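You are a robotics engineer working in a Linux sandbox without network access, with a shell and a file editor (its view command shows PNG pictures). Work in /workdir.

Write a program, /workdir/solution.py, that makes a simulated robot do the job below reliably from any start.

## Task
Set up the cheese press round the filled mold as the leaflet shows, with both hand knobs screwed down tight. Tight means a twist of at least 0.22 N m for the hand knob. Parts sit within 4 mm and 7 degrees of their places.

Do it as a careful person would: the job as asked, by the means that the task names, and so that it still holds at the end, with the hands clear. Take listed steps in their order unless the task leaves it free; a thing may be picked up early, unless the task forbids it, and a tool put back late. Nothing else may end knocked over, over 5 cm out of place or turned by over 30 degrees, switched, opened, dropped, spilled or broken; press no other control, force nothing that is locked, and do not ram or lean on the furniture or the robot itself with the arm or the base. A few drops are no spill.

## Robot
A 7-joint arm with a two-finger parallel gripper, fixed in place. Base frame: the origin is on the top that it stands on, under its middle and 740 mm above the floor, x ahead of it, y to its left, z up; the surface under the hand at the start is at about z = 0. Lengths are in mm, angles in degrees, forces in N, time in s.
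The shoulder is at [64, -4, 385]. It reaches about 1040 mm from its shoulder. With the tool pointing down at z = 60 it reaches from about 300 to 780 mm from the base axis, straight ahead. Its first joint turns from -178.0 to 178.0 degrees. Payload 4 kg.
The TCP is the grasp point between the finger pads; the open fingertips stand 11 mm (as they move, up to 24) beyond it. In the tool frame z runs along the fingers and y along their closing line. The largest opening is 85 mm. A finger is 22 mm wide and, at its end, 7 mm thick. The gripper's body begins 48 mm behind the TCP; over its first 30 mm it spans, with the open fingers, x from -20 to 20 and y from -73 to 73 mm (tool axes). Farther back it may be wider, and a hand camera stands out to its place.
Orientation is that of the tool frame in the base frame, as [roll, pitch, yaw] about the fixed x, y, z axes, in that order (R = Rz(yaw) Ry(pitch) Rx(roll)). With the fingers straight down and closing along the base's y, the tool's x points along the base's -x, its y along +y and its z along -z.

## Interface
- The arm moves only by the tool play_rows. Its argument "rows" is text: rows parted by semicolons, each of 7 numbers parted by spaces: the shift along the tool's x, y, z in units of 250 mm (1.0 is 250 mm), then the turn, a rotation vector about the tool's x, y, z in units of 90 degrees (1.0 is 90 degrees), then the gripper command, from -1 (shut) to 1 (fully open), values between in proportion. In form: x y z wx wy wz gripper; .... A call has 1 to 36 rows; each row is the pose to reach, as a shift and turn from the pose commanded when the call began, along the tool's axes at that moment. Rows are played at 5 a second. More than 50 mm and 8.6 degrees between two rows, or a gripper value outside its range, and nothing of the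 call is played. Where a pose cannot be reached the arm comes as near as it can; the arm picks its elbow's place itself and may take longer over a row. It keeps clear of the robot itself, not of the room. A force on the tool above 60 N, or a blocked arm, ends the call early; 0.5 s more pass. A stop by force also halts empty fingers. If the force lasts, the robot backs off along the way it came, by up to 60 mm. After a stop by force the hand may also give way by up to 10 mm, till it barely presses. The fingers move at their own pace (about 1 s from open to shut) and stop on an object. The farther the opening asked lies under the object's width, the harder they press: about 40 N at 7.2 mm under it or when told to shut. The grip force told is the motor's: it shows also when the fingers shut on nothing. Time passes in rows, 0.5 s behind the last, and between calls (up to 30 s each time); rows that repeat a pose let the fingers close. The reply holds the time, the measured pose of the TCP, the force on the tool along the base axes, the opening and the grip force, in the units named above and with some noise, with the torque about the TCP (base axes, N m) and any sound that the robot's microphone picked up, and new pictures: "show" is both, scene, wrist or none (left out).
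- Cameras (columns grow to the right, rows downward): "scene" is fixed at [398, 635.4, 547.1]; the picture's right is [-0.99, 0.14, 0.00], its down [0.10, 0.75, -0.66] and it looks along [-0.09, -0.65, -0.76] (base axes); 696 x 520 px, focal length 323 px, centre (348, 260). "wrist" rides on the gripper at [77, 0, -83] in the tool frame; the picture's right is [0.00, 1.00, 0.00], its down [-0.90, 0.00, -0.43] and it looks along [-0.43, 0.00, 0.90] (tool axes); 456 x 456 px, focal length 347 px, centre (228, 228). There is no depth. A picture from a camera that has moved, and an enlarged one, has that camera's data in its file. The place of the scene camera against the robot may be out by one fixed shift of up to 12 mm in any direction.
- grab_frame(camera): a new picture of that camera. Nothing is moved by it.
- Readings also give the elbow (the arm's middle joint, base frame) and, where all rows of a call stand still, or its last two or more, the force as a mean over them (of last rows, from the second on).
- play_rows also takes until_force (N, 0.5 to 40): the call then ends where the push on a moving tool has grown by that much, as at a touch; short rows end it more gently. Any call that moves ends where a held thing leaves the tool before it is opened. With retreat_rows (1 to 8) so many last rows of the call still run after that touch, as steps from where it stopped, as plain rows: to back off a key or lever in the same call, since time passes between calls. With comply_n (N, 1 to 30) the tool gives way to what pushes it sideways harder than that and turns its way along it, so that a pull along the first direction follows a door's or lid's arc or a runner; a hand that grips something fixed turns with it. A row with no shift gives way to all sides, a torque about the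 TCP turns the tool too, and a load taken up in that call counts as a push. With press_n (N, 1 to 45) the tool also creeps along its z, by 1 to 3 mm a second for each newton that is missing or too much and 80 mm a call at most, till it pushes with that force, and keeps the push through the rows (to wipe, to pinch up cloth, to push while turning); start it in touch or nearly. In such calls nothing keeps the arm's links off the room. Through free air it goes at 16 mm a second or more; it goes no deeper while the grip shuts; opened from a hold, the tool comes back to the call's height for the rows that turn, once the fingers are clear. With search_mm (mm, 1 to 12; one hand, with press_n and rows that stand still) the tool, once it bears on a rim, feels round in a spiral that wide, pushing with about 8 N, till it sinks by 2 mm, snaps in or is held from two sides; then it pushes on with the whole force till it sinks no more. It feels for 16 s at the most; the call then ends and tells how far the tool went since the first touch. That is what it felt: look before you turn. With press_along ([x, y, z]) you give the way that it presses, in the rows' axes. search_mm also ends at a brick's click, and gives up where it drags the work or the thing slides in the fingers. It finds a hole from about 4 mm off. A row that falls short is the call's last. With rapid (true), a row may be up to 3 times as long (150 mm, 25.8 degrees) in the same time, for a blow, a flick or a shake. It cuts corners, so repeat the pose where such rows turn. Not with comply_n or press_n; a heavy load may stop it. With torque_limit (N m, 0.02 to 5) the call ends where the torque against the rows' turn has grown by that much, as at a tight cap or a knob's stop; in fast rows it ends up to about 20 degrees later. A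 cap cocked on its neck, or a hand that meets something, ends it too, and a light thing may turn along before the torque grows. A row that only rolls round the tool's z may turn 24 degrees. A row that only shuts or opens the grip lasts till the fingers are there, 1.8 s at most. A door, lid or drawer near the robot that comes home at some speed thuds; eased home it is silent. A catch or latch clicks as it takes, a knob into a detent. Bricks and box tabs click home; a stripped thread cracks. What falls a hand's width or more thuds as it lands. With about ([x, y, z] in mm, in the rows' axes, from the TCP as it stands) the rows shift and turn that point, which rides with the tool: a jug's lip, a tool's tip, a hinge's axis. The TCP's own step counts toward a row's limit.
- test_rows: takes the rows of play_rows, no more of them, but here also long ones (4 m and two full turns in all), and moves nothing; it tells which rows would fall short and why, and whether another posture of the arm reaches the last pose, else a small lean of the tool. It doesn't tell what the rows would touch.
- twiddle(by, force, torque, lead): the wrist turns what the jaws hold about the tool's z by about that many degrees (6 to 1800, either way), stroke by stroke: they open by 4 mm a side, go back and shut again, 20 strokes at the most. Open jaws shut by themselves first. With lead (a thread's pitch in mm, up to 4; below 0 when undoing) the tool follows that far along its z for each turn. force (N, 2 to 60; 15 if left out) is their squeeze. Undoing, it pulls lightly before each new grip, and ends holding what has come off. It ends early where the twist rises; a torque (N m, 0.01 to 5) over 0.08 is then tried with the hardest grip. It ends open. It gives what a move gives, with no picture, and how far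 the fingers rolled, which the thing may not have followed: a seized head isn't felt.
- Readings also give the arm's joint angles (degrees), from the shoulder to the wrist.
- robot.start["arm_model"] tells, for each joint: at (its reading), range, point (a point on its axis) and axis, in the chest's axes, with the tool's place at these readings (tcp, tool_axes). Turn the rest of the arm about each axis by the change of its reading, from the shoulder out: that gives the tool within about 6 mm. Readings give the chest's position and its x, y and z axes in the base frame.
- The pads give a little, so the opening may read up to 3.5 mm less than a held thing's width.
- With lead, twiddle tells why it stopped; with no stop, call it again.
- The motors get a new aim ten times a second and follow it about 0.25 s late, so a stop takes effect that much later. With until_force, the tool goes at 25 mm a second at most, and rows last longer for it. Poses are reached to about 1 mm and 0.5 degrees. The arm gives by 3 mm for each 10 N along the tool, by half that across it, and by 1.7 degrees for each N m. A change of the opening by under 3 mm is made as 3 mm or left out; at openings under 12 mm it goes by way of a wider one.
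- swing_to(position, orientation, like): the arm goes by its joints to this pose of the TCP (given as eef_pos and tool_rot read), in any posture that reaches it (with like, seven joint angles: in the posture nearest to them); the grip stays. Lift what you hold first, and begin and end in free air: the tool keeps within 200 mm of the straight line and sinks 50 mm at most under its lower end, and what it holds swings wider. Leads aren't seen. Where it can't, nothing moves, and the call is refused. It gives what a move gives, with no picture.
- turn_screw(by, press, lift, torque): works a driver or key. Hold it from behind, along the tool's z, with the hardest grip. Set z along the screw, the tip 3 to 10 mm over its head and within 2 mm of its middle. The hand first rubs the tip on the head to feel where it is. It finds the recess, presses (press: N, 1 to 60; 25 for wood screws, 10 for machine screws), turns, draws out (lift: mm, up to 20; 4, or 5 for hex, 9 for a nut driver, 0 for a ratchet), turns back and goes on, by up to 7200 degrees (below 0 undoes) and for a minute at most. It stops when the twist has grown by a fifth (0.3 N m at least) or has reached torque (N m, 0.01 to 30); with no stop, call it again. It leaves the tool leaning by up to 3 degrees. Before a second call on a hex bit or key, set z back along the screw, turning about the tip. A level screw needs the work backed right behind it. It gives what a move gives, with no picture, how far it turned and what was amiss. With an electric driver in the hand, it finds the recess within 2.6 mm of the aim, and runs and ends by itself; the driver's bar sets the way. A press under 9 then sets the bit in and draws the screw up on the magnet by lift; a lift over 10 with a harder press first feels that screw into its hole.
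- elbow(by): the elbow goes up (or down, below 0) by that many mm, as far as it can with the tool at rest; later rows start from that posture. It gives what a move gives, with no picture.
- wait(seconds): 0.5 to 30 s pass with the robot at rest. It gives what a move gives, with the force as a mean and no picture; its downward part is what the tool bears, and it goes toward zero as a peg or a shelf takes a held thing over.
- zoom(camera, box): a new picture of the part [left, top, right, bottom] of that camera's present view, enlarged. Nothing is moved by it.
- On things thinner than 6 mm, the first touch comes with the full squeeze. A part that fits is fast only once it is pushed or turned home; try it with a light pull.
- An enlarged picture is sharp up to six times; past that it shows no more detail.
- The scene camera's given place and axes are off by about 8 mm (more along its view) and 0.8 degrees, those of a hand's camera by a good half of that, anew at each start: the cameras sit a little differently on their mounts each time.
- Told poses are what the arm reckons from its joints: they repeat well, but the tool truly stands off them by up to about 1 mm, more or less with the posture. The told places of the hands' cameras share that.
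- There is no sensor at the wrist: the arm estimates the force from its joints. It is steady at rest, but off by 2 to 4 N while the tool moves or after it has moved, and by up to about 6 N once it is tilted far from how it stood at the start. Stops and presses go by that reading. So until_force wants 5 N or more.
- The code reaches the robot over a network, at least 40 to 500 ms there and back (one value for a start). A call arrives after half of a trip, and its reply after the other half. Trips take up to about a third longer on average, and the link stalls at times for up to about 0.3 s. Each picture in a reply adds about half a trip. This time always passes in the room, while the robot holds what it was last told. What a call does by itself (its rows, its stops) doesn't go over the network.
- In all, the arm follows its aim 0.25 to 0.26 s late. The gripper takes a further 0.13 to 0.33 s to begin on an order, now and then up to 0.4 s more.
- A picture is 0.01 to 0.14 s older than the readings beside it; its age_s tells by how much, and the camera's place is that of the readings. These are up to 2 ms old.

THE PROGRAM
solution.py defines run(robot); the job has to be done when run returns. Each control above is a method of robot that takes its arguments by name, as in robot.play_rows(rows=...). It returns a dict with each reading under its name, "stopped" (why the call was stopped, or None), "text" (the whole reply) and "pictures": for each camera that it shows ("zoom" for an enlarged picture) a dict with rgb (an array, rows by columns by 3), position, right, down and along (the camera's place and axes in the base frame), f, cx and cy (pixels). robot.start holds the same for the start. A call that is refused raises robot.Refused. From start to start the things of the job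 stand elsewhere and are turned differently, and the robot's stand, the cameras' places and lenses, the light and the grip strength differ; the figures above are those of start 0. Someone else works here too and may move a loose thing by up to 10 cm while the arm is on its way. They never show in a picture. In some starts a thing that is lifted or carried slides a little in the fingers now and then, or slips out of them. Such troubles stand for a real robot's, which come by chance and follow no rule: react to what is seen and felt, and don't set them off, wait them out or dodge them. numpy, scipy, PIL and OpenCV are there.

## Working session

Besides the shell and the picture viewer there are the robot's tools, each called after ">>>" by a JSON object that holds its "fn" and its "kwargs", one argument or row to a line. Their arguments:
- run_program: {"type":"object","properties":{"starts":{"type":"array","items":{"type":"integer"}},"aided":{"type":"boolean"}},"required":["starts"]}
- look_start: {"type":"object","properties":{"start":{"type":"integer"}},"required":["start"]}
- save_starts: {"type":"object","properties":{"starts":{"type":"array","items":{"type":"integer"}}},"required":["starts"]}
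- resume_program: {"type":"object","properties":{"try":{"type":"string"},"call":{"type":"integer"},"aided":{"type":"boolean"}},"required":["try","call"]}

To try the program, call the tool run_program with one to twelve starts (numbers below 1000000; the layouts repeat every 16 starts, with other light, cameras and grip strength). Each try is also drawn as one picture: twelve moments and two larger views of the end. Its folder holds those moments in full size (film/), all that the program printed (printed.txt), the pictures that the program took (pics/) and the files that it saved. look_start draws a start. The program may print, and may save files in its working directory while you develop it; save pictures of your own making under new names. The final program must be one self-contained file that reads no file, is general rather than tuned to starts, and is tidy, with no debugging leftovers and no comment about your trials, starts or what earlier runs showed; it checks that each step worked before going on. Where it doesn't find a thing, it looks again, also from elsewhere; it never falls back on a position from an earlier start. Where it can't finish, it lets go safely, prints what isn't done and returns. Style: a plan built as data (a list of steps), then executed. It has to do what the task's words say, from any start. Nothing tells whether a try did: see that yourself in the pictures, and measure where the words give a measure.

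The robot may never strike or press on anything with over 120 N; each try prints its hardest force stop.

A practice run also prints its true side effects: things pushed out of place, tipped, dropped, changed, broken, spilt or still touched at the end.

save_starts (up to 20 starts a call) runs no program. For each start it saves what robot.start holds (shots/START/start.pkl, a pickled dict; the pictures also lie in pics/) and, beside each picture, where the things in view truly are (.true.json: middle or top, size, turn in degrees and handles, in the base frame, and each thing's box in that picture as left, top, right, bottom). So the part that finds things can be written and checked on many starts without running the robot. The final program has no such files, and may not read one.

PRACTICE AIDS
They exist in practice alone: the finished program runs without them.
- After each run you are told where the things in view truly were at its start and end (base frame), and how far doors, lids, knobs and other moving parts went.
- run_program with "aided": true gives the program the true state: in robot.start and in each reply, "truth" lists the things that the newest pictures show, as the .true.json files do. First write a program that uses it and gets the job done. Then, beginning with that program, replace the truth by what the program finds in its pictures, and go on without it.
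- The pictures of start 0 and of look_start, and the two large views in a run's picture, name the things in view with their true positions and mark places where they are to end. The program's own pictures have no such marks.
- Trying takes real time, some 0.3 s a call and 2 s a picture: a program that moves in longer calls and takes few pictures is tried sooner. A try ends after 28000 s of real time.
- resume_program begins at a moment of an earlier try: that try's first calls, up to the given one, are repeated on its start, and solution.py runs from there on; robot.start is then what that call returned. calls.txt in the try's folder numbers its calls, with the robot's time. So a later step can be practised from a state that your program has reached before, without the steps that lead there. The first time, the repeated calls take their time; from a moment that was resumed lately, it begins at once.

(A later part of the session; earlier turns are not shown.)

```bash
cd /workdir/dev && sed -n 420,900p src/f_work.py; cat hooks.py build.sh ed.py
```

```text
        poses = pivot @ turn(vec(y=span(15, 2.5))) @ inverse(pivot) @ expected
        x, z = grid(span(12, 0.75), span(12, 0.75))
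        for guess in edge_scan(view, kind, poses, vec(x, 0, z) @ view.tool[:3, :3].T, 3):
            slid = fit_thing([view], guess, pivot, (3, 0.5, 3, 1, 4, loose), 1.5)
            scores.append(slid.score)
            if slid.score > max(best.score, scores[0] + 0.15):
                best = slid
        change = inverse(pivot) @ best.pose @ inverse(expected) @ pivot
        note("in hand", kind.name, np.array(scores), origin(change), rotation_vector(change))
        if best.score < 0.3:
            raise Setback(f"the {kind.name} is not seen in the fingers")
        self.held.pose = inverse(view.tool) @ best.pose

    def check_press(self, view):
        """Brings the press's pose up to date with a picture from close by."""
        if self.held:
            view.cover(apply(view.tool @ self.held.pose, hull_points(self.held.kind)))
        board = self.room.board
        pose, _, share = fit([view], press_outline(self.room.rods_bare_from()), board, board,
                             (0.5, 0.5, 0.1, 0, 0, 0.1), (4, 3, 2))
        note("press", share, origin(inverse(board) @ pose), rotation_vector(inverse(board) @ pose))
        self.room.board = pose

    def let_go(self, back=HOVER):
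        arm, kind = self.arm, self.held.kind
        thing = Thing(kind, arm.pose @ self.held.pose, 1.0)
        self.held = None
        arm.grip(kind.grip_width + 14)
        arm.line(arm.backed(back), 20.0)
        return thing

    def free_spots(self, kind):
        """The best places near the hand for putting a part down."""
        arm, room = self.arm, self.room
        spots = apply(room.board, vec(*grid(span(520, 40), span(280, 40))))
        size = max(kind.half_length, kind.radius)
        radii = np.linalg.norm((spots - arm.shoulder)[:, :2], axis=1)
        space = np.minimum(room.distance(spots + 10 * UP), room.distance(spots + 90 * UP)) - size
        costs = np.linalg.norm(spots - origin(arm.pose), axis=1) - 5 * np.minimum(space, 80)
        good = np.flatnonzero((space > 25) & (radii > 300 + size) & (radii < 680 - size))
        return spots[good[np.argsort(costs[good])][:30]]

    def set_aside(self):
        """Puts the held part down on a free spot where it can be gripped better."""
        arm, kind, tilt = self.arm, self.held.kind, self.grip.next_tilt
        spots = self.free_spots(kind)
        which, headings = grid(np.arange(len(spots)), np.arange(0, 360, 15.0))
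        targets = resting(kind, spots[which], headings, tilt)
        poses = targets @ inverse(self.held.pose)
        clearance = np.min([self.room_for(p, self.balls(), spare=10) for p in
                            (poses, shift(40 * UP) @ poses, poses @ shift([0, 0, -HOVER]))], 0)
        costs = np.where(clearance > 20, 3 * which + 0.3 * np.abs(self.swivels(poses)), np.inf)
        if tilt:
            for k in np.argsort(costs)[:60]:
                costs[k] -= 300 * (self.grips(Thing(kind, resting(kind, spots[which[k]], headings[k] + 180 * (tilt < 0),
                                                                  abs(tilt)))).cost.min() < 100)
        k = self.travel_to_any(shift(40 * UP) @ poses, costs)
        self.check_grip(self.look())
        goal = targets[k] @ inverse(self.held.pose)
        arm.line(shift(15 * UP) @ goal)
        arm.feel(shift(-4 * UP) @ goal, 6.0, 2.5)
        thing = self.let_go()
        axis = thing.pose[:3, 2]
        if tilt:
            thing.pose = resting(kind, thing.middle, bearing(axis), abs(tilt))
        self.room.loose.insert(0, thing)

    def bring_over(self, step):
        """Carries the held part to just above its place. Gives that place's pose at table height."""
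        arm, room, kind = self.arm, self.room, step.kind
        headings = np.arange(0, 360, 180.0 if kind is BAR else 60.0 if kind is PAN else 15.0)
        places = shift([step.place, 0, 0]) @ turn(vec(z=headings))
        poses = room.board @ places @ inverse(self.held.pose)
        aside = [0, 0, 0] if step.entry < ROD_TOP else [0, 34, 0] if kind is BAR else [-kind.radius - 2, 0, 0]
        hovers = shift((step.entry + 22) * UP) @ poses @ shift(aside)
        balls = hand_balls(kind.grip_width + 14)
        clearance = np.min([self.room_for(p, balls[balls[:, 2] < -20], spare=5) for p in
                            (hovers, shift(step.seat * UP) @ poses, shift((step.seat + HOVER) * UP) @ poses)], 0)
        costs = 0.2 * np.abs(self.swivels(hovers)) - np.clip(clearance, 0, 35)
        k = self.travel_to_any(hovers, np.where(clearance > 4, costs, np.inf))
        view = self.look()
        self.check_grip(view)
        self.check_press(view)
        place = room.board @ places[k]
        if kind in (MOLD, FOLLOWER, PUSHER):
            place[:2, 3] += (room.fitted[-1].pose - place)[:2, 3] * (1.0 if kind is PUSHER else 0.5)
        return place

    def foot(self):
        """The height of the held part's foot above the table."""
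        return (self.arm.pose @ self.held.pose)[2, 3] - self.room.board[2, 3]

    def lower_onto(self, step, depth, past=6.0):
        """Lowers the held part at its place till its foot is down at a given height."""
        arm = self.arm
        tool = self.bring_over(step) @ inverse(self.held.pose)
        arm.line(shift((step.entry + 14) * UP) @ tool)
        arm.arrive(shift((step.entry + 4) * UP) @ tool)
        note("lined up", origin(arm.pose) - origin(tool) - (step.entry + 4) * UP, arm.force)
        arm.feel(arm.raised(depth - past - self.foot()), 7.0, 3.0)
        note("lowered", self.foot(), (origin(arm.pose) - origin(tool))[:2], arm.force)
        if self.foot() < depth + 2.5:
            return
        reply = arm.call("play_rows", rows=arm.rows([arm.aim] * 2), press_n=9, search_mm=4)
        note("searched", self.foot())
        if self.foot() > depth + 2.5:
            raise Setback(f"the {step.kind.name} did not go down to its place")

    def add_part(self, step):
        self.fetch(step.kind)
        self.lower_onto(step, step.seat, -1.0 if step.kind in (SPRING, COLLAR) else 6.0)
        self.check_press(self.look())
        thing = self.let_go()
        thing.pose[2, 3] = self.room.board[2, 3] + step.seat
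        view = self.look()
        if step.kind is FOLLOWER:
            view.keep_only(apply(self.room.fitted[-1].pose, spokes(32) * 45.5 + MOLD.height * UP))
        seen = fit_thing([view], thing, thing.pose, (1, 1, 0.3, 0.3, 0.3, 1.0 * (step.kind is BAR)), 2.0)
        note("placed", seen.score, colour_share(view, seen), origin(inverse(self.room.board) @ thing.pose), origin(inverse(self.room.board) @ seen.pose), angle_between(seen.pose[:3, 2], UP))
        self.room.fitted.append(seen)

    # ------------------------------------------------------------ the knobs

    def hand_height(self, knob):
        return knob.pose[2, 3] + KNOB.grip_floor + fingertip(KNOB.grip_width)

    def screw(self, knob, distance):
        """Screws down the knob between the fingers. Gives whether it came tight, and after how far."""
        arm, done = self.arm, 0.0
        for _ in range(6):
            degrees = np.clip((distance - done) / THREAD_PITCH * 360, 30, 720)
            reply = arm.call("twiddle", by=float(degrees), force=20, torque=TIGHT, lead=THREAD_PITCH)
            arm.opening = KNOB.grip_width + 20
            advance = abs(reply["fingers rolled"]) / 360 * THREAD_PITCH
            done += advance
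            knob.pose[2, 3] -= advance
            note("twiddle", reply["fingers rolled"], knob.pose[2, 3], reply["stopped"], origin(arm.pose) - origin(knob.pose))
            if reply["stopped"] or done > distance - 0.2:
                break
            arm.line(shift([*origin(knob.pose)[:2], self.hand_height(knob)] - origin(arm.aim)) @ arm.aim)
        return "twist" in (reply["stopped"] or ""), done

    def leave_knob(self):
        self.arm.grip(KNOB.grip_width + 20)
        self.arm.line(self.arm.backed(HOVER))
        self.arm.swivel_to(np.clip(self.arm.polar_now()[3], -60, 60))

    def add_knob(self, step):
        arm = self.arm
        self.fetch(KNOB)
        self.lower_onto(step, THREAD_START)
        before = self.foot()
        rolls = np.linspace(0, min(arm.joints[6] + 165, 260), 18)[1:]
        arm.call("play_rows", rows=arm.rows(arm.aim @ turn(vec(z=rolls))), press_n=6)
        note("started", rolls[-1], before, self.foot(), arm.force, arm.joints)
        seated = arm.aim
        free = arm.feel(arm.raised(6), 8.0, 1.5)
        note("pulled", free, self.foot(), arm.force)
        if free:
            raise Setback("the hand knob did not take the thread")
        arm.line(seated)
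        knob = Thing(KNOB, self.room.board @ shift([step.place, 0, THREAD_START - rolls[-1] / 360 * THREAD_PITCH]))
        self.held = None
        self.room.fitted.append(knob)
        self.screw(knob, knob.pose[2, 3] - step.seat - 1.0)
        self.leave_knob()

    def take_knob(self, knob):
        """Brings the open fingers round a knob on its rod."""
        arm = self.arm
        arm.opening = KNOB.grip_width + 20
        poses = shift([*origin(knob.pose)[:2], self.hand_height(knob)]) @ stance(np.arange(0, 360, 15.0))
        hovers = shift(HOVER * UP) @ poses
        free = self.room_for(hovers, self.balls(), spare=5) > 10
        k = self.travel_to_any(hovers, np.where(free, np.abs(self.swivels(poses)), np.inf))
        view = self.look()
        seen = fit_thing([view], knob, knob.pose, (0.3, 0.3, 3, 0, 0, 0), 2.0)
        note("knob", seen.score, origin(seen.pose) - origin(knob.pose))
        arm.feel(poses[k], 9.0)

    def tighten(self, step):
        """Screws the knobs down in turn, so that the bar stays level, till both are tight."""
        knobs = [t for t in self.room.fitted if t.kind is KNOB]
        was_tight = False
        for count in range(12):
            knob = knobs[(count + 1) % 2]
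            self.take_knob(knob)
            tight, advance = self.screw(knob, 1.25 * THREAD_PITCH)
            self.leave_knob()
            if tight and was_tight and advance < 0.06 * THREAD_PITCH:
                return
            was_tight = tight
        raise Setback("the hand knobs did not come tight")

    # ------------------------------------------------------------ setbacks

    def recover(self):
        """Takes stock of the hand after a setback and brings it up clear."""
        arm = self.arm
        arm.call("wait", seconds=1.0)
        if self.held and not self.holds(self.held.kind):
            self.last_place = origin(arm.pose @ self.held.pose)
            self.tumbled.add(self.held.kind)
            note("LOST", self.held.kind.name, origin(arm.pose @ self.held.pose))
            self.held = None
        for _ in range(4):
            if self.room.clearance(moved_balls(arm.pose, self.balls())) < 10:
                arm.feel(arm.raised(30), 12.0)

    def carry_out(self, step):
        fitted = len(self.room.fitted)
        for _ in range(TRIES):
            if len(self.room.fitted) > fitted:
                return True
            try:
                getattr(self, step.action)(step)
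                return True
            except (Setback, self.robot.Refused):
                self.recover()
        return False


def run(robot):
    worker = Worker(robot)
    for index, step in enumerate(PLAN):
        note("STEP", step.words)
        if not worker.carry_out(step):
            print("Not done: " + "; ".join(s.words for s in PLAN[index:]) + ".")
            return
    print("The cheese press is set up and both hand knobs are tight.")

# ---- development hooks
import pickle as _pk, time as _time, traceback as _tb
from PIL import Image as _Im
np.set_printoptions(precision=2, suppress=True, linewidth=220)
_D = dict(n=0, t=0, calls=0, rec=[], log=open('calls.log', 'w'))
_N = open('notes.log', 'w')
def note(*a):
    print('[%.0f c%d p%d]' % (_D['t'], _D['calls'], _D['n']), *[round(float(x), 2) if isinstance(x, (float, np.floating)) else x for x in a], file=_N, flush=True)
class _Spy:
    def __init__(s, r): s._r = r; s.start = r.start; s.Refused = r.Refused
    def __getattr__(s, n):
        def f(**k):
            try: r = getattr(s._r, n)(**k)
            except s.Refused as e: note('REFUSED', n, str(e)[:200]); raise
            _D['calls'] += 1; _D['t'] = r.get('time', _D['t'])
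            extra = [l for l in r['text'].split('\n') if l.split(':')[0] not in ('time','eef_pos','tool_rot','contact_force','ft_torque','gripper_width','finger_force','joint angles','elbow','chest position','chest axes',"joints allow a turn about the tool's z of")]
            print(_D['calls'], n, {a: (b if a != 'rows' else b.count(';') + 1) for a, b in k.items()}, *[r.get(x) for x in ('time','eef_pos','tool_rot','contact_force','ft_torque','gripper_width','finger_force','joint angles')], extra, file=_D['log'], flush=True)
            if n == 'play_rows' and [e for e in extra if 'as much as was asked' not in e and 'mean force' not in e]: note('   !', [e[:130] for e in extra])
            if n == 'test_rows' and 'every row' not in r['text']: note('   test', r['text'][r['text'].find('('):][:130])
            for c, p in r['pictures'].items(): _D['n'] += 1; _D['pic'] = p; _D['truth'] = r.get('truth')
            return r
        return f
_look = Worker.look
def _spy_look(self, *a, **k):
    v = _look(self, *a, **k); v.n = _D['n']; v.raw = _D['pic']['rgb']; v.ov = v.raw.copy()
    import sys
    _D['rec'].append(dict(n=v.n, camera=v.camera, truth=_D.get('truth'), pic={a: b for a, b in _D['pic'].items() if a != 'rgb'}, mount=self.mount, tool=v.tool, width=self.arm.width, by=sys._getframe(1).f_code.co_name + '/' + sys._getframe(2).f_code.co_name, board=self.room.board, leaflet=self.room.leaflet, held=self.held and (self.held.kind.name, self.held.pose.copy()), loose=[(t.kind.name, t.pose.copy()) for t in self.room.loose], fitted=[(t.kind.name, t.pose.copy()) for t in self.room.fitted]))
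    _D.setdefault('views', []).append(v)
    for old in _D['views'][:-14]: _save(old)
    del _D['views'][:-14]
    return v
def _save(v):
    im = v.ov.copy(); edge = cv2.morphologyEx(np.uint8(v.clear > .5), cv2.MORPH_GRADIENT, np.ones((2, 2), np.uint8)) > 0; im[edge] = (255, 255, 0)
    cv2.putText(im, str(v.n), (8, 24), 0, .7, (255, 255, 255), 2); _Im.fromarray(im).save('v%03d.jpg' % v.n, quality=90)
Worker.look = _spy_look
_fit = fit
def fit(views, edges_of, *a, **k):
    r = _fit(views, edges_of, *a, **k)
    for v in views:
        if hasattr(v, 'ov'):
            if len(views) > 1: v.ov = v.raw.copy()
            e, px, _ = trace(v, edges_of, r[0], v.camera @ r[1])
            for u in px[e.seen & (sample(v.clear, px) > .5)]: cv2.circle(v.ov, tuple(int(c) for c in u * 16), 13, (255, 0, 255), -1, cv2.LINE_AA, 4)
    if len(views) > 1: note('calib', r[2], origin(r[0]), bearing(r[0][:3, 0]), origin(r[1]), rotation_vector(r[1]))
    return r
_survey = Worker.survey
def _spy_survey(self, step=None):
    _survey(self); r = self.room
    note('survey', r.wall, origin(inverse(r.board) @ r.leaflet), [(t.kind.name[-6:], *origin(t.pose)[:2].round().astype(int).tolist(), round(float(t.score), 2)) for t in r.loose])
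Worker.survey = _spy_survey
_co = Worker.carry_out
def _spy_co(self, step):
    T = lambda t: t and (t.kind.name, t.pose, t.score); r = self.room
    _pk.dump(dict(index=PLAN.index(step), arm={k: v for k, v in vars(self.arm).items() if k != 'robot'}, room=dict(vars(r), loose=[T(t) for t in r.loose], fitted=[T(t) for t in r.fitted]), held=T(self.held), rest={k: v for k, v in vars(self).items() if k not in ('robot', 'arm', 'room', 'held', 'overviews', 'grip', 'tumbled')}), open('state%03d.pkl' % _D['calls'], 'wb'))
    return _co(self, step)
Worker.carry_out = _spy_co
def resumed(robot, file):
    s = _pk.load(open(file, 'rb')); K = {k.name: k for k in PARTS}; T = lambda t: t and Thing(K[t[0]], t[1], t[2])
    w = Worker.__new__(Worker); w.robot = robot; w.arm = Arm.__new__(Arm); vars(w.arm).update(s['arm'], robot=robot); w.room = Room()
    vars(w.room).update(s['room'], loose=[T(t) for t in s['room']['loose']], fitted=[T(t) for t in s['room']['fitted']]); vars(w).update(s['rest'], held=T(s['held']), overviews=[], grip=None, tumbled=set())
    return w, s['index']
_sb = Setback.__init__
def _spy_sb(self, *a): note('SETBACK', *a); _sb(self, *a)
Setback.__init__ = _spy_sb
_run = run
def run(robot):
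    t0 = _time.process_time()
    try: _run(_Spy(robot))
    except Exception: print(_tb.format_exc()[-500:]); note('CRASH', _tb.format_exc()[-900:])
    finally:
        for v in _D.get('views', []): _save(v)
        _pk.dump(_D['rec'], open('rec.pkl', 'wb')); note('cpu', _time.process_time() - t0)
#!/bin/sh
cd /workdir/dev; cat src/[a-z]_*.py hooks.py "$@" > ../solution.py; python3 -m py_compile ../solution.py; rm -rf ../__pycache__; date
"""sub(file, old, new): exact, unique replacement; between(file, first, upto, new): replaces a span."""
def _p(f): 
    import glob; return glob.glob('/workdir/dev/src/%s_*.py'%f)[0] if len(f)==1 else '/workdir/dev/'+f
def sub(f,old,new):
    s=open(_p(f)).read(); assert s.count(old)==1,(f,s.count(old),old[:70]); open(_p(f),'w').write(s.replace(old,new))
def between(f,a,b,new):
    s=open(_p(f)).read(); assert s.count(a)==1,(f,s.count(a),a); i=s.index(a); j=s.index(b,i+1) if b else len(s); open(_p(f),'w').write(s[:i]+new+s[j:])
```

```bash
cd /workdir/runs && ls | tail -14; for d in 014*; do echo "== $d"; grep -E "started|pulled" $d/notes.log | cut -c1-150; done
```

```text
013_start8
013_start9
014_start11
014_start32
014_start33
014_start35
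014_start36
014_start39
014_start42
014_start44
014_start45
014_start46
014_start47
014_start8
== 014_start11
[567 c277 p67] started 161.1 215.2 214.12 [-1.4 -0.4  4.9] [-8.9, 54.0, 39.3, 58.8, -31.3, 77.9, -148.7]
[568 c278 p67] pulled False 214.12 [ 0.9 -0.3 -4.2]
[843 c347 p81] started 170.9 215.05 214.05 [-3.2  1.2  4.1] [-4.5, 36.6, 47.4, 99.1, -31.2, 58.7, -137.6]
[845 c348 p81] pulled False 214.05 [-2.1  0.4 -0.9]
== 014_start32
[425 c261 p69] started 145.7 214.78 213.88 [-2.3 -3.1  5.5] [63.2, 26.3, 6.7, 105.2, -3.5, 48.8, -141.0]
[426 c262 p69] pulled False 213.88 [-3.1 -4.1 -0.6]
[625 c286 p72] started 167.0 214.21 213.41 [-3.  -0.9  4.8] [64.1, 43.5, 40.3, 81.9, -29.2, 65.0, -141.7]
[627 c287 p72] pulled True 213.51 [-2.2  0.  -6.5]
[669 c302 p73] started 166.9 213.31 212.37 [3.8 1.7 5.1] [62.6, 43.9, 40.0, 79.4, -28.9, 66.2, -141.9]
[671 c303 p73] pulled False 212.37 [-1.  -1.4 -4.3]
== 014_start33
== 014_start35
== 014_start36
[521 c289 p67] started 170.5 214.21 213.32 [-6.  -1.7  7.1] [39.9, 28.5, 44.7, 111.3, -25.4, 50.4, -138.1]
[523 c290 p67] pulled True 213.42 [-1.9  0.  -7.7]
[577 c314 p69] started 183.3 208.19 162.13 [-0.9 -1.  -2.1] [-16.3, 32.2, -30.1, 131.2, -75.7, -13.5, -97.4]
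[578 c315 p69] pulled True 168.73 [-0.9 -0.4 -1.9]
[780 c426 p101] started 172.3 209.1 162.41 [-1.3 -1.9  4.7] [41.8, 36.4, 48.8, 114.4, -36.8, 45.7, -129.8]
[782 c427 p101] pulled True 164.61 [-0.1 -0.1 -2.9]
[804 c437 p102] started 176.3 209.28 162.38 [-0.1 -4.6  5.4] [45.1, 38.2, 54.6, 114.5, -40.7, 48.4, -129.9]
[805 c438 p102] pulled True 164.88 [ 1.  -2.7 -2.7]
[827 c448 p103] started 179.4 209.05 162.25 [-0.8 -2.   5.6] [47.8, 40.6, 59.9, 114.6, -44.9, 51.3, -128.9]
[828 c449 p103] pulled True 165.05 [ 0.  -1.5 -1.9]
== 014_start39
== 014_start42
== 014_start44
[442 c222 p58] started 160.6 215.14 214.35 [-0.8  0.2  6.9] [70.2, 16.0, 17.7, 123.7, -7.0, 40.8, -147.7]
[444 c223 p58] pulled False 214.35 [-0.7  1.3  1. ]
[620 c248 p61] started 160.9 213.96 213.25 [-0.4  0.2  3.1] [41.2, 18.5, 21.2, 120.5, -9.5, 42.8, -144.3]
[622 c249 p61] pulled False 213.25 [-0.4  0.8 -1. ]
== 014_start45
== 014_start46
[481 c292 p74] started 155.3 215.11 214.41 [ 0.3 -1.1  3.8] [69.8, 27.1, 29.7, 107.6, -17.2, 49.9, -141.4]
[482 c293 p74] pulled False 214.41 [ 2.1 -0.8 -1.8]
[710 c335 p80] started 160.9 215.13 214.53 [ 0.2 -2.5  4.3] [56.1, 44.8, 40.6, 79.5, -30.0, 66.7, -142.9]
[711 c336 p80] pulled False 214.53 [ 4.4 -1.7 -6.1]
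== 014_start47
== 014_start8
[474 c309 p82] started 165.7 215.95 215.25 [-1.2  0.1  4.9] [44.1, 11.4, 20.7, 130.1, -6.1, 39.1, -154.9]
[475 c310 p82] pulled False 215.25 [ 0.   0.4 -1.2]
[700 c336 p85] started 209.5 215.89 214.69 [-0.7 -1.2  4.5] [50.2, 67.0, 104.6, 114.6, -62.9, 92.4, -141.0]
[702 c337 p85] pulled False 214.69 [ 0.3 -1.  -0.9]
```

```bash
cd /workdir/runs && for d in 014*; do echo "== $d"; grep -E "placed|searched|SETBACK|LOST|CRASH" $d/notes.log | cut -c1-130; done
```

```text
== 014_start11
[83 c44 p14] placed 0.53 0.99 [-0.33 -0.14 33.  ] [-1.1   0.17 32.95] 0.27
[115 c62 p19] placed 0.85 0.84 [-0.72 -0.46 37.  ] [-0.84 -0.7  36.35] 0.06
[192 c95 p25] searched 95.82
[192 c95 p25] SETBACK the follower did not go down to its place
[220 c107 p26] searched 86.0
[224 c111 p28] placed 0.73 0.83 [-0.16 -0.62 87.  ] [-0.55 -0.49 86.86] 1.53
[259 c131 p33] placed 0.97 0.71 [-1.31 -0.22 99.  ] [-0.9  -0.33 98.8 ] 0.08
[301 c152 p38] placed 0.88 0.97 [ -0.57   0.29 145.  ] [  0.06  -0.13 144.81] 0.13
[340 c171 p43] placed 0.6 0.73 [-90.19   0.41 163.  ] [-90.18   0.78 163.  ] 0.16
[394 c188 p46] searched 158.16
[400 c192 p48] placed 0.66 0.79 [ 87.32   2.07 163.  ] [ 89.28   1.99 162.98] 1.12
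[464 c223 p54] searched 191.86
[468 c227 p56] placed 0.6 0.75 [-89.28  -0.31 197.  ] [-88.31  -0.94 197.03] 1.06
[504 c246 p61] placed 0.91 1.0 [ 89.86  -0.33 197.  ] [ 90.24   0.01 197.16] 0.15
[744 c294 p69] SETBACK the hand knob is not between the fingers
[753 c301 p71] SETBACK the hand knob is not where it was
== 014_start32
[72 c46 p15] placed 0.7 1.0 [ 0.42  0.95 33.  ] [ 0.29  0.55 33.06] 0.56
[105 c66 p20] placed 0.81 0.89 [-0.44  0.47 37.  ] [-0.08  1.   36.35] 0.04
[134 c86 p25] placed 0.8 0.98 [ 0.39  0.09 87.  ] [ 0.92  0.2  86.79] 0.3
[166 c105 p30] placed 0.97 0.68 [ 1.87  0.98 99.  ] [ 2.39  0.35 98.69] 0.29
[226 c139 p38] placed 0.82 0.97 [  0.72   0.2  145.  ] [  0.93  -0.08 144.66] 0.33
[238 c146 p40] SETBACK the spring is not between the fingers
[250 c153 p42] SETBACK the spring is not where it was
[296 c179 p49] placed 0.6 0.71 [-90.28  -1.24 163.  ] [-89.73  -0.82 162.94] 0.11
[338 c203 p54] searched 155.84
[342 c207 p56] placed 0.57 0.64 [ 89.54  -0.45 163.  ] [ 91.1    0.22 162.89] 2.16
[371 c226 p61] placed 0.94 1.0 [-89.9    0.22 197.  ] [-89.53   0.37 197.08] 0.21
[396 c244 p66] placed 0.92 1.0 [ 90.34  -0.32 197.  ] [ 90.58   0.03 197.12] 0.06
[627 c287 p72] SETBACK the hand knob did not take the thread
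[664 c301 p73] searched 213.31
[1207 c408 p85] SETBACK the hand knobs did not come tight
[1541 c505 p97] SETBACK the hand knobs did not come tight
[1895 c602 p109] SETBACK the hand knobs did not come tight
[2112 c699 p121] SETBACK the hand knobs did not come tight
[2283 c796 p133] SETBACK the hand knobs did not come tight
[2454 c893 p145] SETBACK the hand knobs did not come tight
== 014_start33
[92 c51 p17] SETBACK the whey pan is not between the fingers
[96 c55 p18] SETBACK the whey pan is not where it was
[110 c66 p21] SETBACK the whey pan is not between the fingers
[120 c74 p23] SETBACK the whey pan is not between the fingers
[130 c82 p25] SETBACK the whey pan is not between the fingers
[140 c90 p27] SETBACK the whey pan is not between the fingers
== 014_start35
[30 c22 p8] SETBACK found no way there
[34 c23 p8] SETBACK found no way there
[36 c24 p8] SETBACK found no way there
[37 c25 p8] SETBACK found no way there
[39 c26 p8] SETBACK found no way there
[40 c27 p8] SETBACK found no way there
== 014_start36
[50 c29 p10] SETBACK the whey pan is not between the fingers
[92 c45 p13] searched 40.97
[92 c45 p13] SETBACK the whey pan did not go down to its place
[123 c56 p14] searched 41.62
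[123 c56 p14] SETBACK the whey pan did not go down to its place
[154 c67 p15] searched 44.15
[154 c67 p15] SETBACK the whey pan did not go down to its place
[158 c70 p15] SETBACK the way was cut short
[174 c82 p18] placed 0.68 1.0 [-1.17  0.43 33.  ] [-0.69  0.22 33.42] 0.43
[202 c101 p23] placed 0.88 0.98 [-0.46 -0.46 37.  ] [-0.61  0.44 36.34] 0.24
[232 c121 p28] placed 0.84 1.0 [-0.78  0.11 87.  ] [-0.22  0.7  86.62] 0.25
[263 c140 p33] placed 0.97 0.7 [-0.39  1.18 99.  ] [ 0.35  1.15 98.59] 0.24
[326 c174 p41] placed 0.89 0.99 [  0.58  -0.04 145.  ] [  1.01   0.1  144.58] 0.08
[365 c192 p44] searched 155.97
[369 c196 p46] placed 0.58 0.68 [-90.76  -1.01 163.  ] [-90.42  -0.15 162.97] 1.19
[427 c232 p54] placed 0.63 0.76 [ 89.77  -0.07 163.  ] [ 90.41   0.72 162.97] 0.16
[458 c251 p59] placed 0.93 1.0 [-90.36   0.26 197.  ] [-89.75   0.73 197.1 ] 0.18
[488 c271 p64] placed 0.9 1.0 [ 90.12  -0.34 197.  ] [ 90.83   0.28 197.1 ] 0.26
[523 c290 p67] SETBACK the hand knob did not take the thread
[561 c304 p68] searched 237.38
[561 c304 p68] SETBACK the hand knob did not go down to its place
[578 c315 p69] SETBACK the hand knob did not take the thread
[580 c316 p69] LOST hand knob [502.18  65.13 167.68]
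[782 c427 p101] SETBACK the hand knob did not take the thread
[805 c438 p102] SETBACK the hand knob did not take the thread
[828 c449 p103] SETBACK the hand knob did not take the thread
== 014_start39
[34 c22 p8] SETBACK found no way there
[38 c23 p8] SETBACK found no way there
[40 c24 p8] SETBACK found no way there
[42 c25 p8] SETBACK found no way there
[43 c26 p8] SETBACK found no way there
[45 c27 p8] SETBACK found no way there
== 014_start42
[87 c51 p17] SETBACK the whey pan is not between the fingers
[91 c55 p18] SETBACK the whey pan is not where it was
[104 c66 p21] SETBACK the whey pan is not between the fingers
[114 c74 p23] SETBACK the whey pan is not between the fingers
[124 c82 p25] SETBACK the whey pan is not between the fingers
[134 c90 p27] SETBACK the whey pan is not between the fingers
== 014_start44
[91 c46 p14] placed 0.65 1.0 [-0.3   0.27 33.  ] [-0.19 -1.01 33.01] 0.06
[97 c49 p15] SETBACK the filled mold is not where it was
[131 c68 p20] placed 0.97 0.83 [-0.1  -0.58 37.  ] [-0.03 -0.47 36.76] 0.08
[168 c86 p25] placed 0.86 0.92 [ 0.37 -0.43 87.  ] [ 0.35 -0.2  86.8 ] 0.08
[205 c106 p30] placed 0.97 0.68 [ 0.84  0.38 99.  ] [ 0.95  0.62 98.82] 0.18
[249 c126 p35] placed 0.88 0.96 [ -0.     0.78 145.  ] [  0.42  -0.93 144.85] 0.23
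[290 c147 p40] placed 0.63 0.73 [-90.16  -0.21 163.  ] [-89.84   0.02 162.95] 0.36
[332 c168 p45] placed 0.59 0.73 [ 89.75   0.56 163.  ] [ 89.61   0.19 162.96] 0.3
[369 c187 p50] placed 0.94 0.97 [-90.28  -0.1  197.  ] [-90.02  -0.76 197.23] 0.26
[408 c207 p55] placed 0.95 0.98 [ 89.9   0.5 197. ] [ 89.87   0.34 197.19] 0.06
== 014_start45
[51 c32 p11] SETBACK the whey pan is not between the fingers
[61 c40 p13] SETBACK the whey pan is not between the fingers
[71 c48 p15] SETBACK the whey pan is not between the fingers
[81 c56 p17] SETBACK the whey pan is not between the fingers
[92 c64 p19] SETBACK the whey pan is not between the fingers
[102 c72 p21] SETBACK the whey pan is not between the fingers
== 014_start46
[76 c49 p16] placed 0.72 1.0 [-0.07  0.73 33.  ] [-0.29  1.2  33.1 ] 0.36
[104 c68 p21] placed 0.85 0.89 [-0.1   0.19 37.  ] [ 0.31  0.   36.62] 0.07
[133 c88 p26] placed 0.91 1.0 [ 0.24 -0.16 87.  ] [ 0.65  0.64 86.78] 0.11
[150 c98 p28] SETBACK the way was cut short
[151 c99 p28] LOST pusher block [691.2  258.77  59.78]
[198 c126 p36] placed 0.99 0.69 [ 0.71  0.24 99.  ] [ 0.84  0.71 98.66] 0.14
[210 c133 p38] SETBACK the pressure bar is not between the fingers
[213 c137 p39] SETBACK the pressure bar is not where it was
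[244 c155 p42] searched 161.29
[244 c155 p42] SETBACK the pressure bar did not go down to its place
[267 c169 p45] placed 0.83 0.97 [  0.87   0.03 145.  ] [  0.47   0.39 144.93] 0.18
[324 c203 p53] placed 0.66 0.79 [-88.65   1.55 163.  ] [-89.3    0.77 162.99] 0.18
[385 c234 p59] searched 157.19
[389 c238 p61] placed 0.54 0.61 [ 89.56  -1.91 163.  ] [ 90.43  -1.67 162.98] 1.34
[421 c258 p66] placed 0.93 1.0 [-89.63  -0.04 197.  ] [-89.31   0.4  197.  ] 0.07
[451 c277 p71] placed 0.94 1.0 [ 90.48  -0.01 197.  ] [ 91.13   0.16 196.97] 0.33
== 014_start47
[42 c28 p10] SETBACK found no way there
[46 c29 p10] SETBACK found no way there
[47 c30 p10] SETBACK found no way there
[49 c31 p10] SETBACK found no way there
[51 c32 p10] SETBACK found no way there
[52 c33 p10] SETBACK found no way there
== 014_start8
[92 c49 p16] SETBACK the whey pan is not between the fingers
[124 c72 p21] placed 0.65 1.0 [ 1.23  0.41 33.  ] [ 0.59 -0.15 32.98] 0.15
[151 c92 p26] placed 0.85 0.94 [ 0.33 -0.48 37.  ] [ 0.69  0.35 36.91] 0.05
[178 c111 p31] placed 0.94 1.0 [-0.01 -0.56 87.  ] [ 0.21 -0.22 86.95] 0.16
[204 c131 p36] placed 0.99 0.68 [ 0.07 -1.13 99.  ] [ 0.35 -1.05 98.85] 0.08
[235 c149 p41] placed 0.89 0.98 [  0.04  -0.02 145.  ] [  0.67  -0.55 144.85] 0.4
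[284 c184 p49] placed 0.65 0.77 [-89.89   0.24 163.  ] [-89.8    0.28 162.96] 0.08
[312 c199 p52] searched 157.25
[316 c203 p54] placed 0.65 0.78 [ 88.76  -0.29 163.  ] [ 88.08  -0.22 163.01] 0.65
[362 c237 p64] SETBACK the way was cut short
[364 c238 p64] LOST thrust collar [ 409.39 -129.21   82.87]
[404 c267 p72] placed 0.95 1.0 [-90.6   -0.07 197.  ] [-90.4    0.58 197.01] 0.16
[442 c288 p77] searched 191.79
[445 c292 p79] placed 0.9 1.0 [ 90.14   0.29 197.  ] [ 91.82   1.45 196.75] 0.43
```

```bash
cd /workdir/runs && cat 013*/notes.log 014*/notes.log | grep -E "\] press " | awk '{print $5}' | sort -n | head -30 | tr '\n' ' '; echo; cat 013*/notes.log 014*/notes.log | grep -E "\] knob " | awk '{print $5}' | sort -n | uniq -c | head -20 | tr '\n' ' '; echo; grep -E "twiddle|knob " 014_start46/notes.log | cut -c1-170 | tail -32; cat ../dev/fake.py | head -80
```

```text
0.02 0.03 0.03 0.11 0.12 0.2 0.5 0.53 0.58 0.58 0.6 0.6 0.6 0.6 0.6 0.6 0.6 0.6 0.64 0.65 0.65 0.65 0.65 0.65 0.65 0.65 0.65 0.65 0.65 0.65 
      1 0.01       7 0.02      22 0.03       5 0.04       3 0.05      10 0.06       6 0.07       6 0.08       8 0.09       4 0.1       1 0.41       1 0.74       1 0.76       1 0.78       2 0.79       1 0.81       3 0.82       4 0.83       5 0.84       3 0.85 
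[451 c277 p71] STEP hand knob screwed onto the first rod
[457 c280 p72] measured hand knob 0.96 0.77 [0.68 0.18 0.26]
[464 c284 p73] gripped hand knob 40.5 True 0.0
[471 c288 p74] in hand hand knob [0.81 0.81 0.81 0.81] [ 0.17  0.1  -0.13] [ 0.33 -0.2  -0.  ]
[546 c295 p74] twiddle 720.0 212.54 None [ 0.08 -0.64 29.46]
[611 c297 p74] twiddle 720.0 210.04 None [-0.12 -0.04 29.26]
[646 c299 p74] twiddle 300.0 209.0 None [-0.72 -0.24 28.6 ]
[651 c302 p74] STEP hand knob screwed onto the second rod
[656 c305 p75] measured hand knob 0.66 0.85 [0.09 0.09 0.22]
[665 c310 p76] gripped hand knob 40.8 False 0.0
[670 c314 p77] in hand hand knob [0.73 0.72 0.73 0.69] [-0.18  0.13 -0.17] [-0.02  0.04  0.  ]
[681 c321 p78] measured hand knob 0.96 0.79 [ 0.23 -0.82 -0.46]
[688 c325 p79] gripped hand knob 40.5 True 0.0
[698 c329 p80] in hand hand knob [0.81 0.82 0.81 0.84] [0.1  0.12 0.1 ] [ 0.21 -0.15 -0.  ]
[775 c338 p80] twiddle 720.0 212.53 None [-0.16 -0.34 28.27]
[838 c340 p80] twiddle 720.0 210.03 None [ 1.04 -0.34 30.07]
[870 c342 p80] twiddle 296.0 209.0 None [ 0.24 -0.44 28.  ]
[879 c348 p81] knob 0.79 [ 0.42 -0.21 -0.71]
[919 c350 p81] twiddle 450.0 207.44 None [ 0.34 -0.44 30.16]
[928 c356 p82] knob 0.79 [-0.12 -0.01  0.33]
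[964 c358 p82] twiddle 217.0 208.25 the twist at the wrist rose to the torque asked for [-0.52 -0.34 27.65]
[970 c364 p83] knob 0.82 [ 0.47 -0.34 -0.54]
[992 c366 p83] twiddle 73.0 207.19 the twist at the wrist rose to the torque asked for [ 0.34 -0.14 28.71]
[1000 c372 p84] knob 0.84 [-0.04 -0.08 -0.13]
[1018 c374 p84] twiddle 1.0 208.24 the twist at the wrist rose to the torque asked for [ 0.18 -0.04 28.96]
"""Offline planner check on the true layouts with an ideal arm."""
import sys, pickle, json, time, glob
exec(''.join(open(f).read() for f in sorted(glob.glob('/workdir/dev/src/[a-z]_*.py'))))
np.set_printoptions(precision=0, suppress=True, linewidth=200)
def note(*a): pass
NM={'whey pan':PAN,'filled cheese mold':MOLD,'follower':FOLLOWER,'pusher block':PUSHER,'pressure bar':BAR,'press spring':SPRING,'thrust collar':COLLAR,'hand knob':KNOB}
class Fake:
    def __init__(s,start):
        s.start=start; s.pose=shift(start['eef_pos']); s.pose[:3,:3]=Rotation.from_euler('xyz',start['tool_rot'],degrees=True).as_matrix(); s.t=0; s.w=85; s.minc=99; s.first=True
    def test_rows(s,rows): return {'text':'every row is in reach'}
    def play_rows(s,rows,**k):
        a=np.array([[float(x) for x in r.split()] for r in rows.split(';')]); assert len(a)<=36
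        P=s.pose@shift(a[:,:3]*250)@turn(a[:,3:6]*90); Q=np.concatenate([[s.pose],P]); d=inverse(Q[:-1])@Q[1:]
        assert np.linalg.norm(origin(d),axis=1).max()<50 and np.linalg.norm(rotation_vector(d),axis=1).max()<8.6,(np.linalg.norm(origin(d),axis=1),np.linalg.norm(rotation_vector(d),axis=1))
        s.pose=P[-1]; s.t+=len(a)*.2+.7; s.w=(a[-1,6]+1)*42.5
        if s.worker.target is not None and s.w<1: s.w=s.worker.target.grip_width
        return dict(eef_pos=list(origin(s.pose)),tool_rot=list(Rotation.from_matrix(s.pose[:3,:3]).as_euler('xyz',degrees=True)),gripper_width=s.w,contact_force=[0,0,0],stopped=None,text='',time=s.t,**{'joint angles':[0,0,0,0,0,0,s.worker.arm.polar(s.pose)[3]]})
def world(i):
    s=pickle.load(open(f'/workdir/shots/{i}/start.pkl','rb'))
    T=[json.load(open(f'/workdir/shots/{j}/pics/000_{c}.true.json'))['things'] for j in (i%16,i%16+16) for c in ('scene','wrist')]
    b=[t for t in sum(T,[]) if t['name']=='cheese press base'][0]
    f=Fake(s); w=Worker(f); f.worker=w; w.target=None
    w.room.board=nudge([*b['centre'][:2],0,0,0,b['yaw']]); w.room.wall=455
    lf=[t for t in sum(T,[]) if t['name']=='cheese press leaflet']
    w.lf=nudge([*lf[0]['centre'][:2],0,0,0,lf[0]['yaw']])@shift([0,-96,0]) if lf else w.room.board@shift([290,218,0])
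    w.all=[Thing(NM[t['name']],nudge([*t['centre'][:2],0,0,0,t['yaw']]),1) for t in T[0] if t['name'] in NM]
    return f,w
if __name__=='__main__':
  for i in map(int,sys.argv[1:]):
    f,w=world(i); t0=time.time(); out=[]
    class V: tool=np.eye(4)
    w.look=lambda *a:V(); w.measure=w.examine=lambda t:None; w.check_grip=w.check_press=lambda v:None
    scan=lambda v,k,p,*a:Thing(k,p[0],1); fit_thing=lambda v,t,*a:Thing(t.kind,t.pose,1); colour_share=lambda *a:1
    try:
        for sw,le in ((-110,-25),(-40,-5),(40,-15),(110,-25)): w.aim_at(origin(w.room.board)+[0,0,60],410.,sw,le)
        for sp in LOOKOUTS[:2]: w.aim_at(w.lookout(sp),540.)
        w.room.leaflet=w.lf; w.room.loose=w.all
        import os
        if os.environ.get('TUMBLE'):
            rs=np.random.RandomState(i)
            for t in w.all:
                if t.kind.tilts: t.pose=resting(t.kind,t.middle,rs.uniform(0,360),rs.choice(t.kind.tilts+t.kind.tilts[-1:]))
        og=w.arm.grip
        def grip(o):
            if o==0:
                p=w.arm.polar(w.arm.pose); l=np.hypot(*p[4:])
                if l>1: out.append('t%d>%d '%(angle_between(w.grip.thing[:3,2],UP)+.5,w.grip.next_tilt)+'%s r%.0f lean%.0f sw%.0f d%.0f'%(w.target.name[-6:],p[0],l,p[3],np.linalg.norm(w.arm.elbow_and_wrist(w.arm.pose)[1]-w.arm.shoulder)))
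            og(o)
        w.arm.grip=grip
        for st in PLAN:
            if not st.kind: continue
            w.target=st.kind; w.fetch(st.kind); w.lower_onto(st,st.seat,0); w.room.fitted.append(w.let_go())
    except Setback as e: out.append('FAIL %s: %s'%(w.target and w.target.name,e))
    print(i,'t%.0f cpu%.0f'%(f.t,time.time()-t0),out,flush=True)
```

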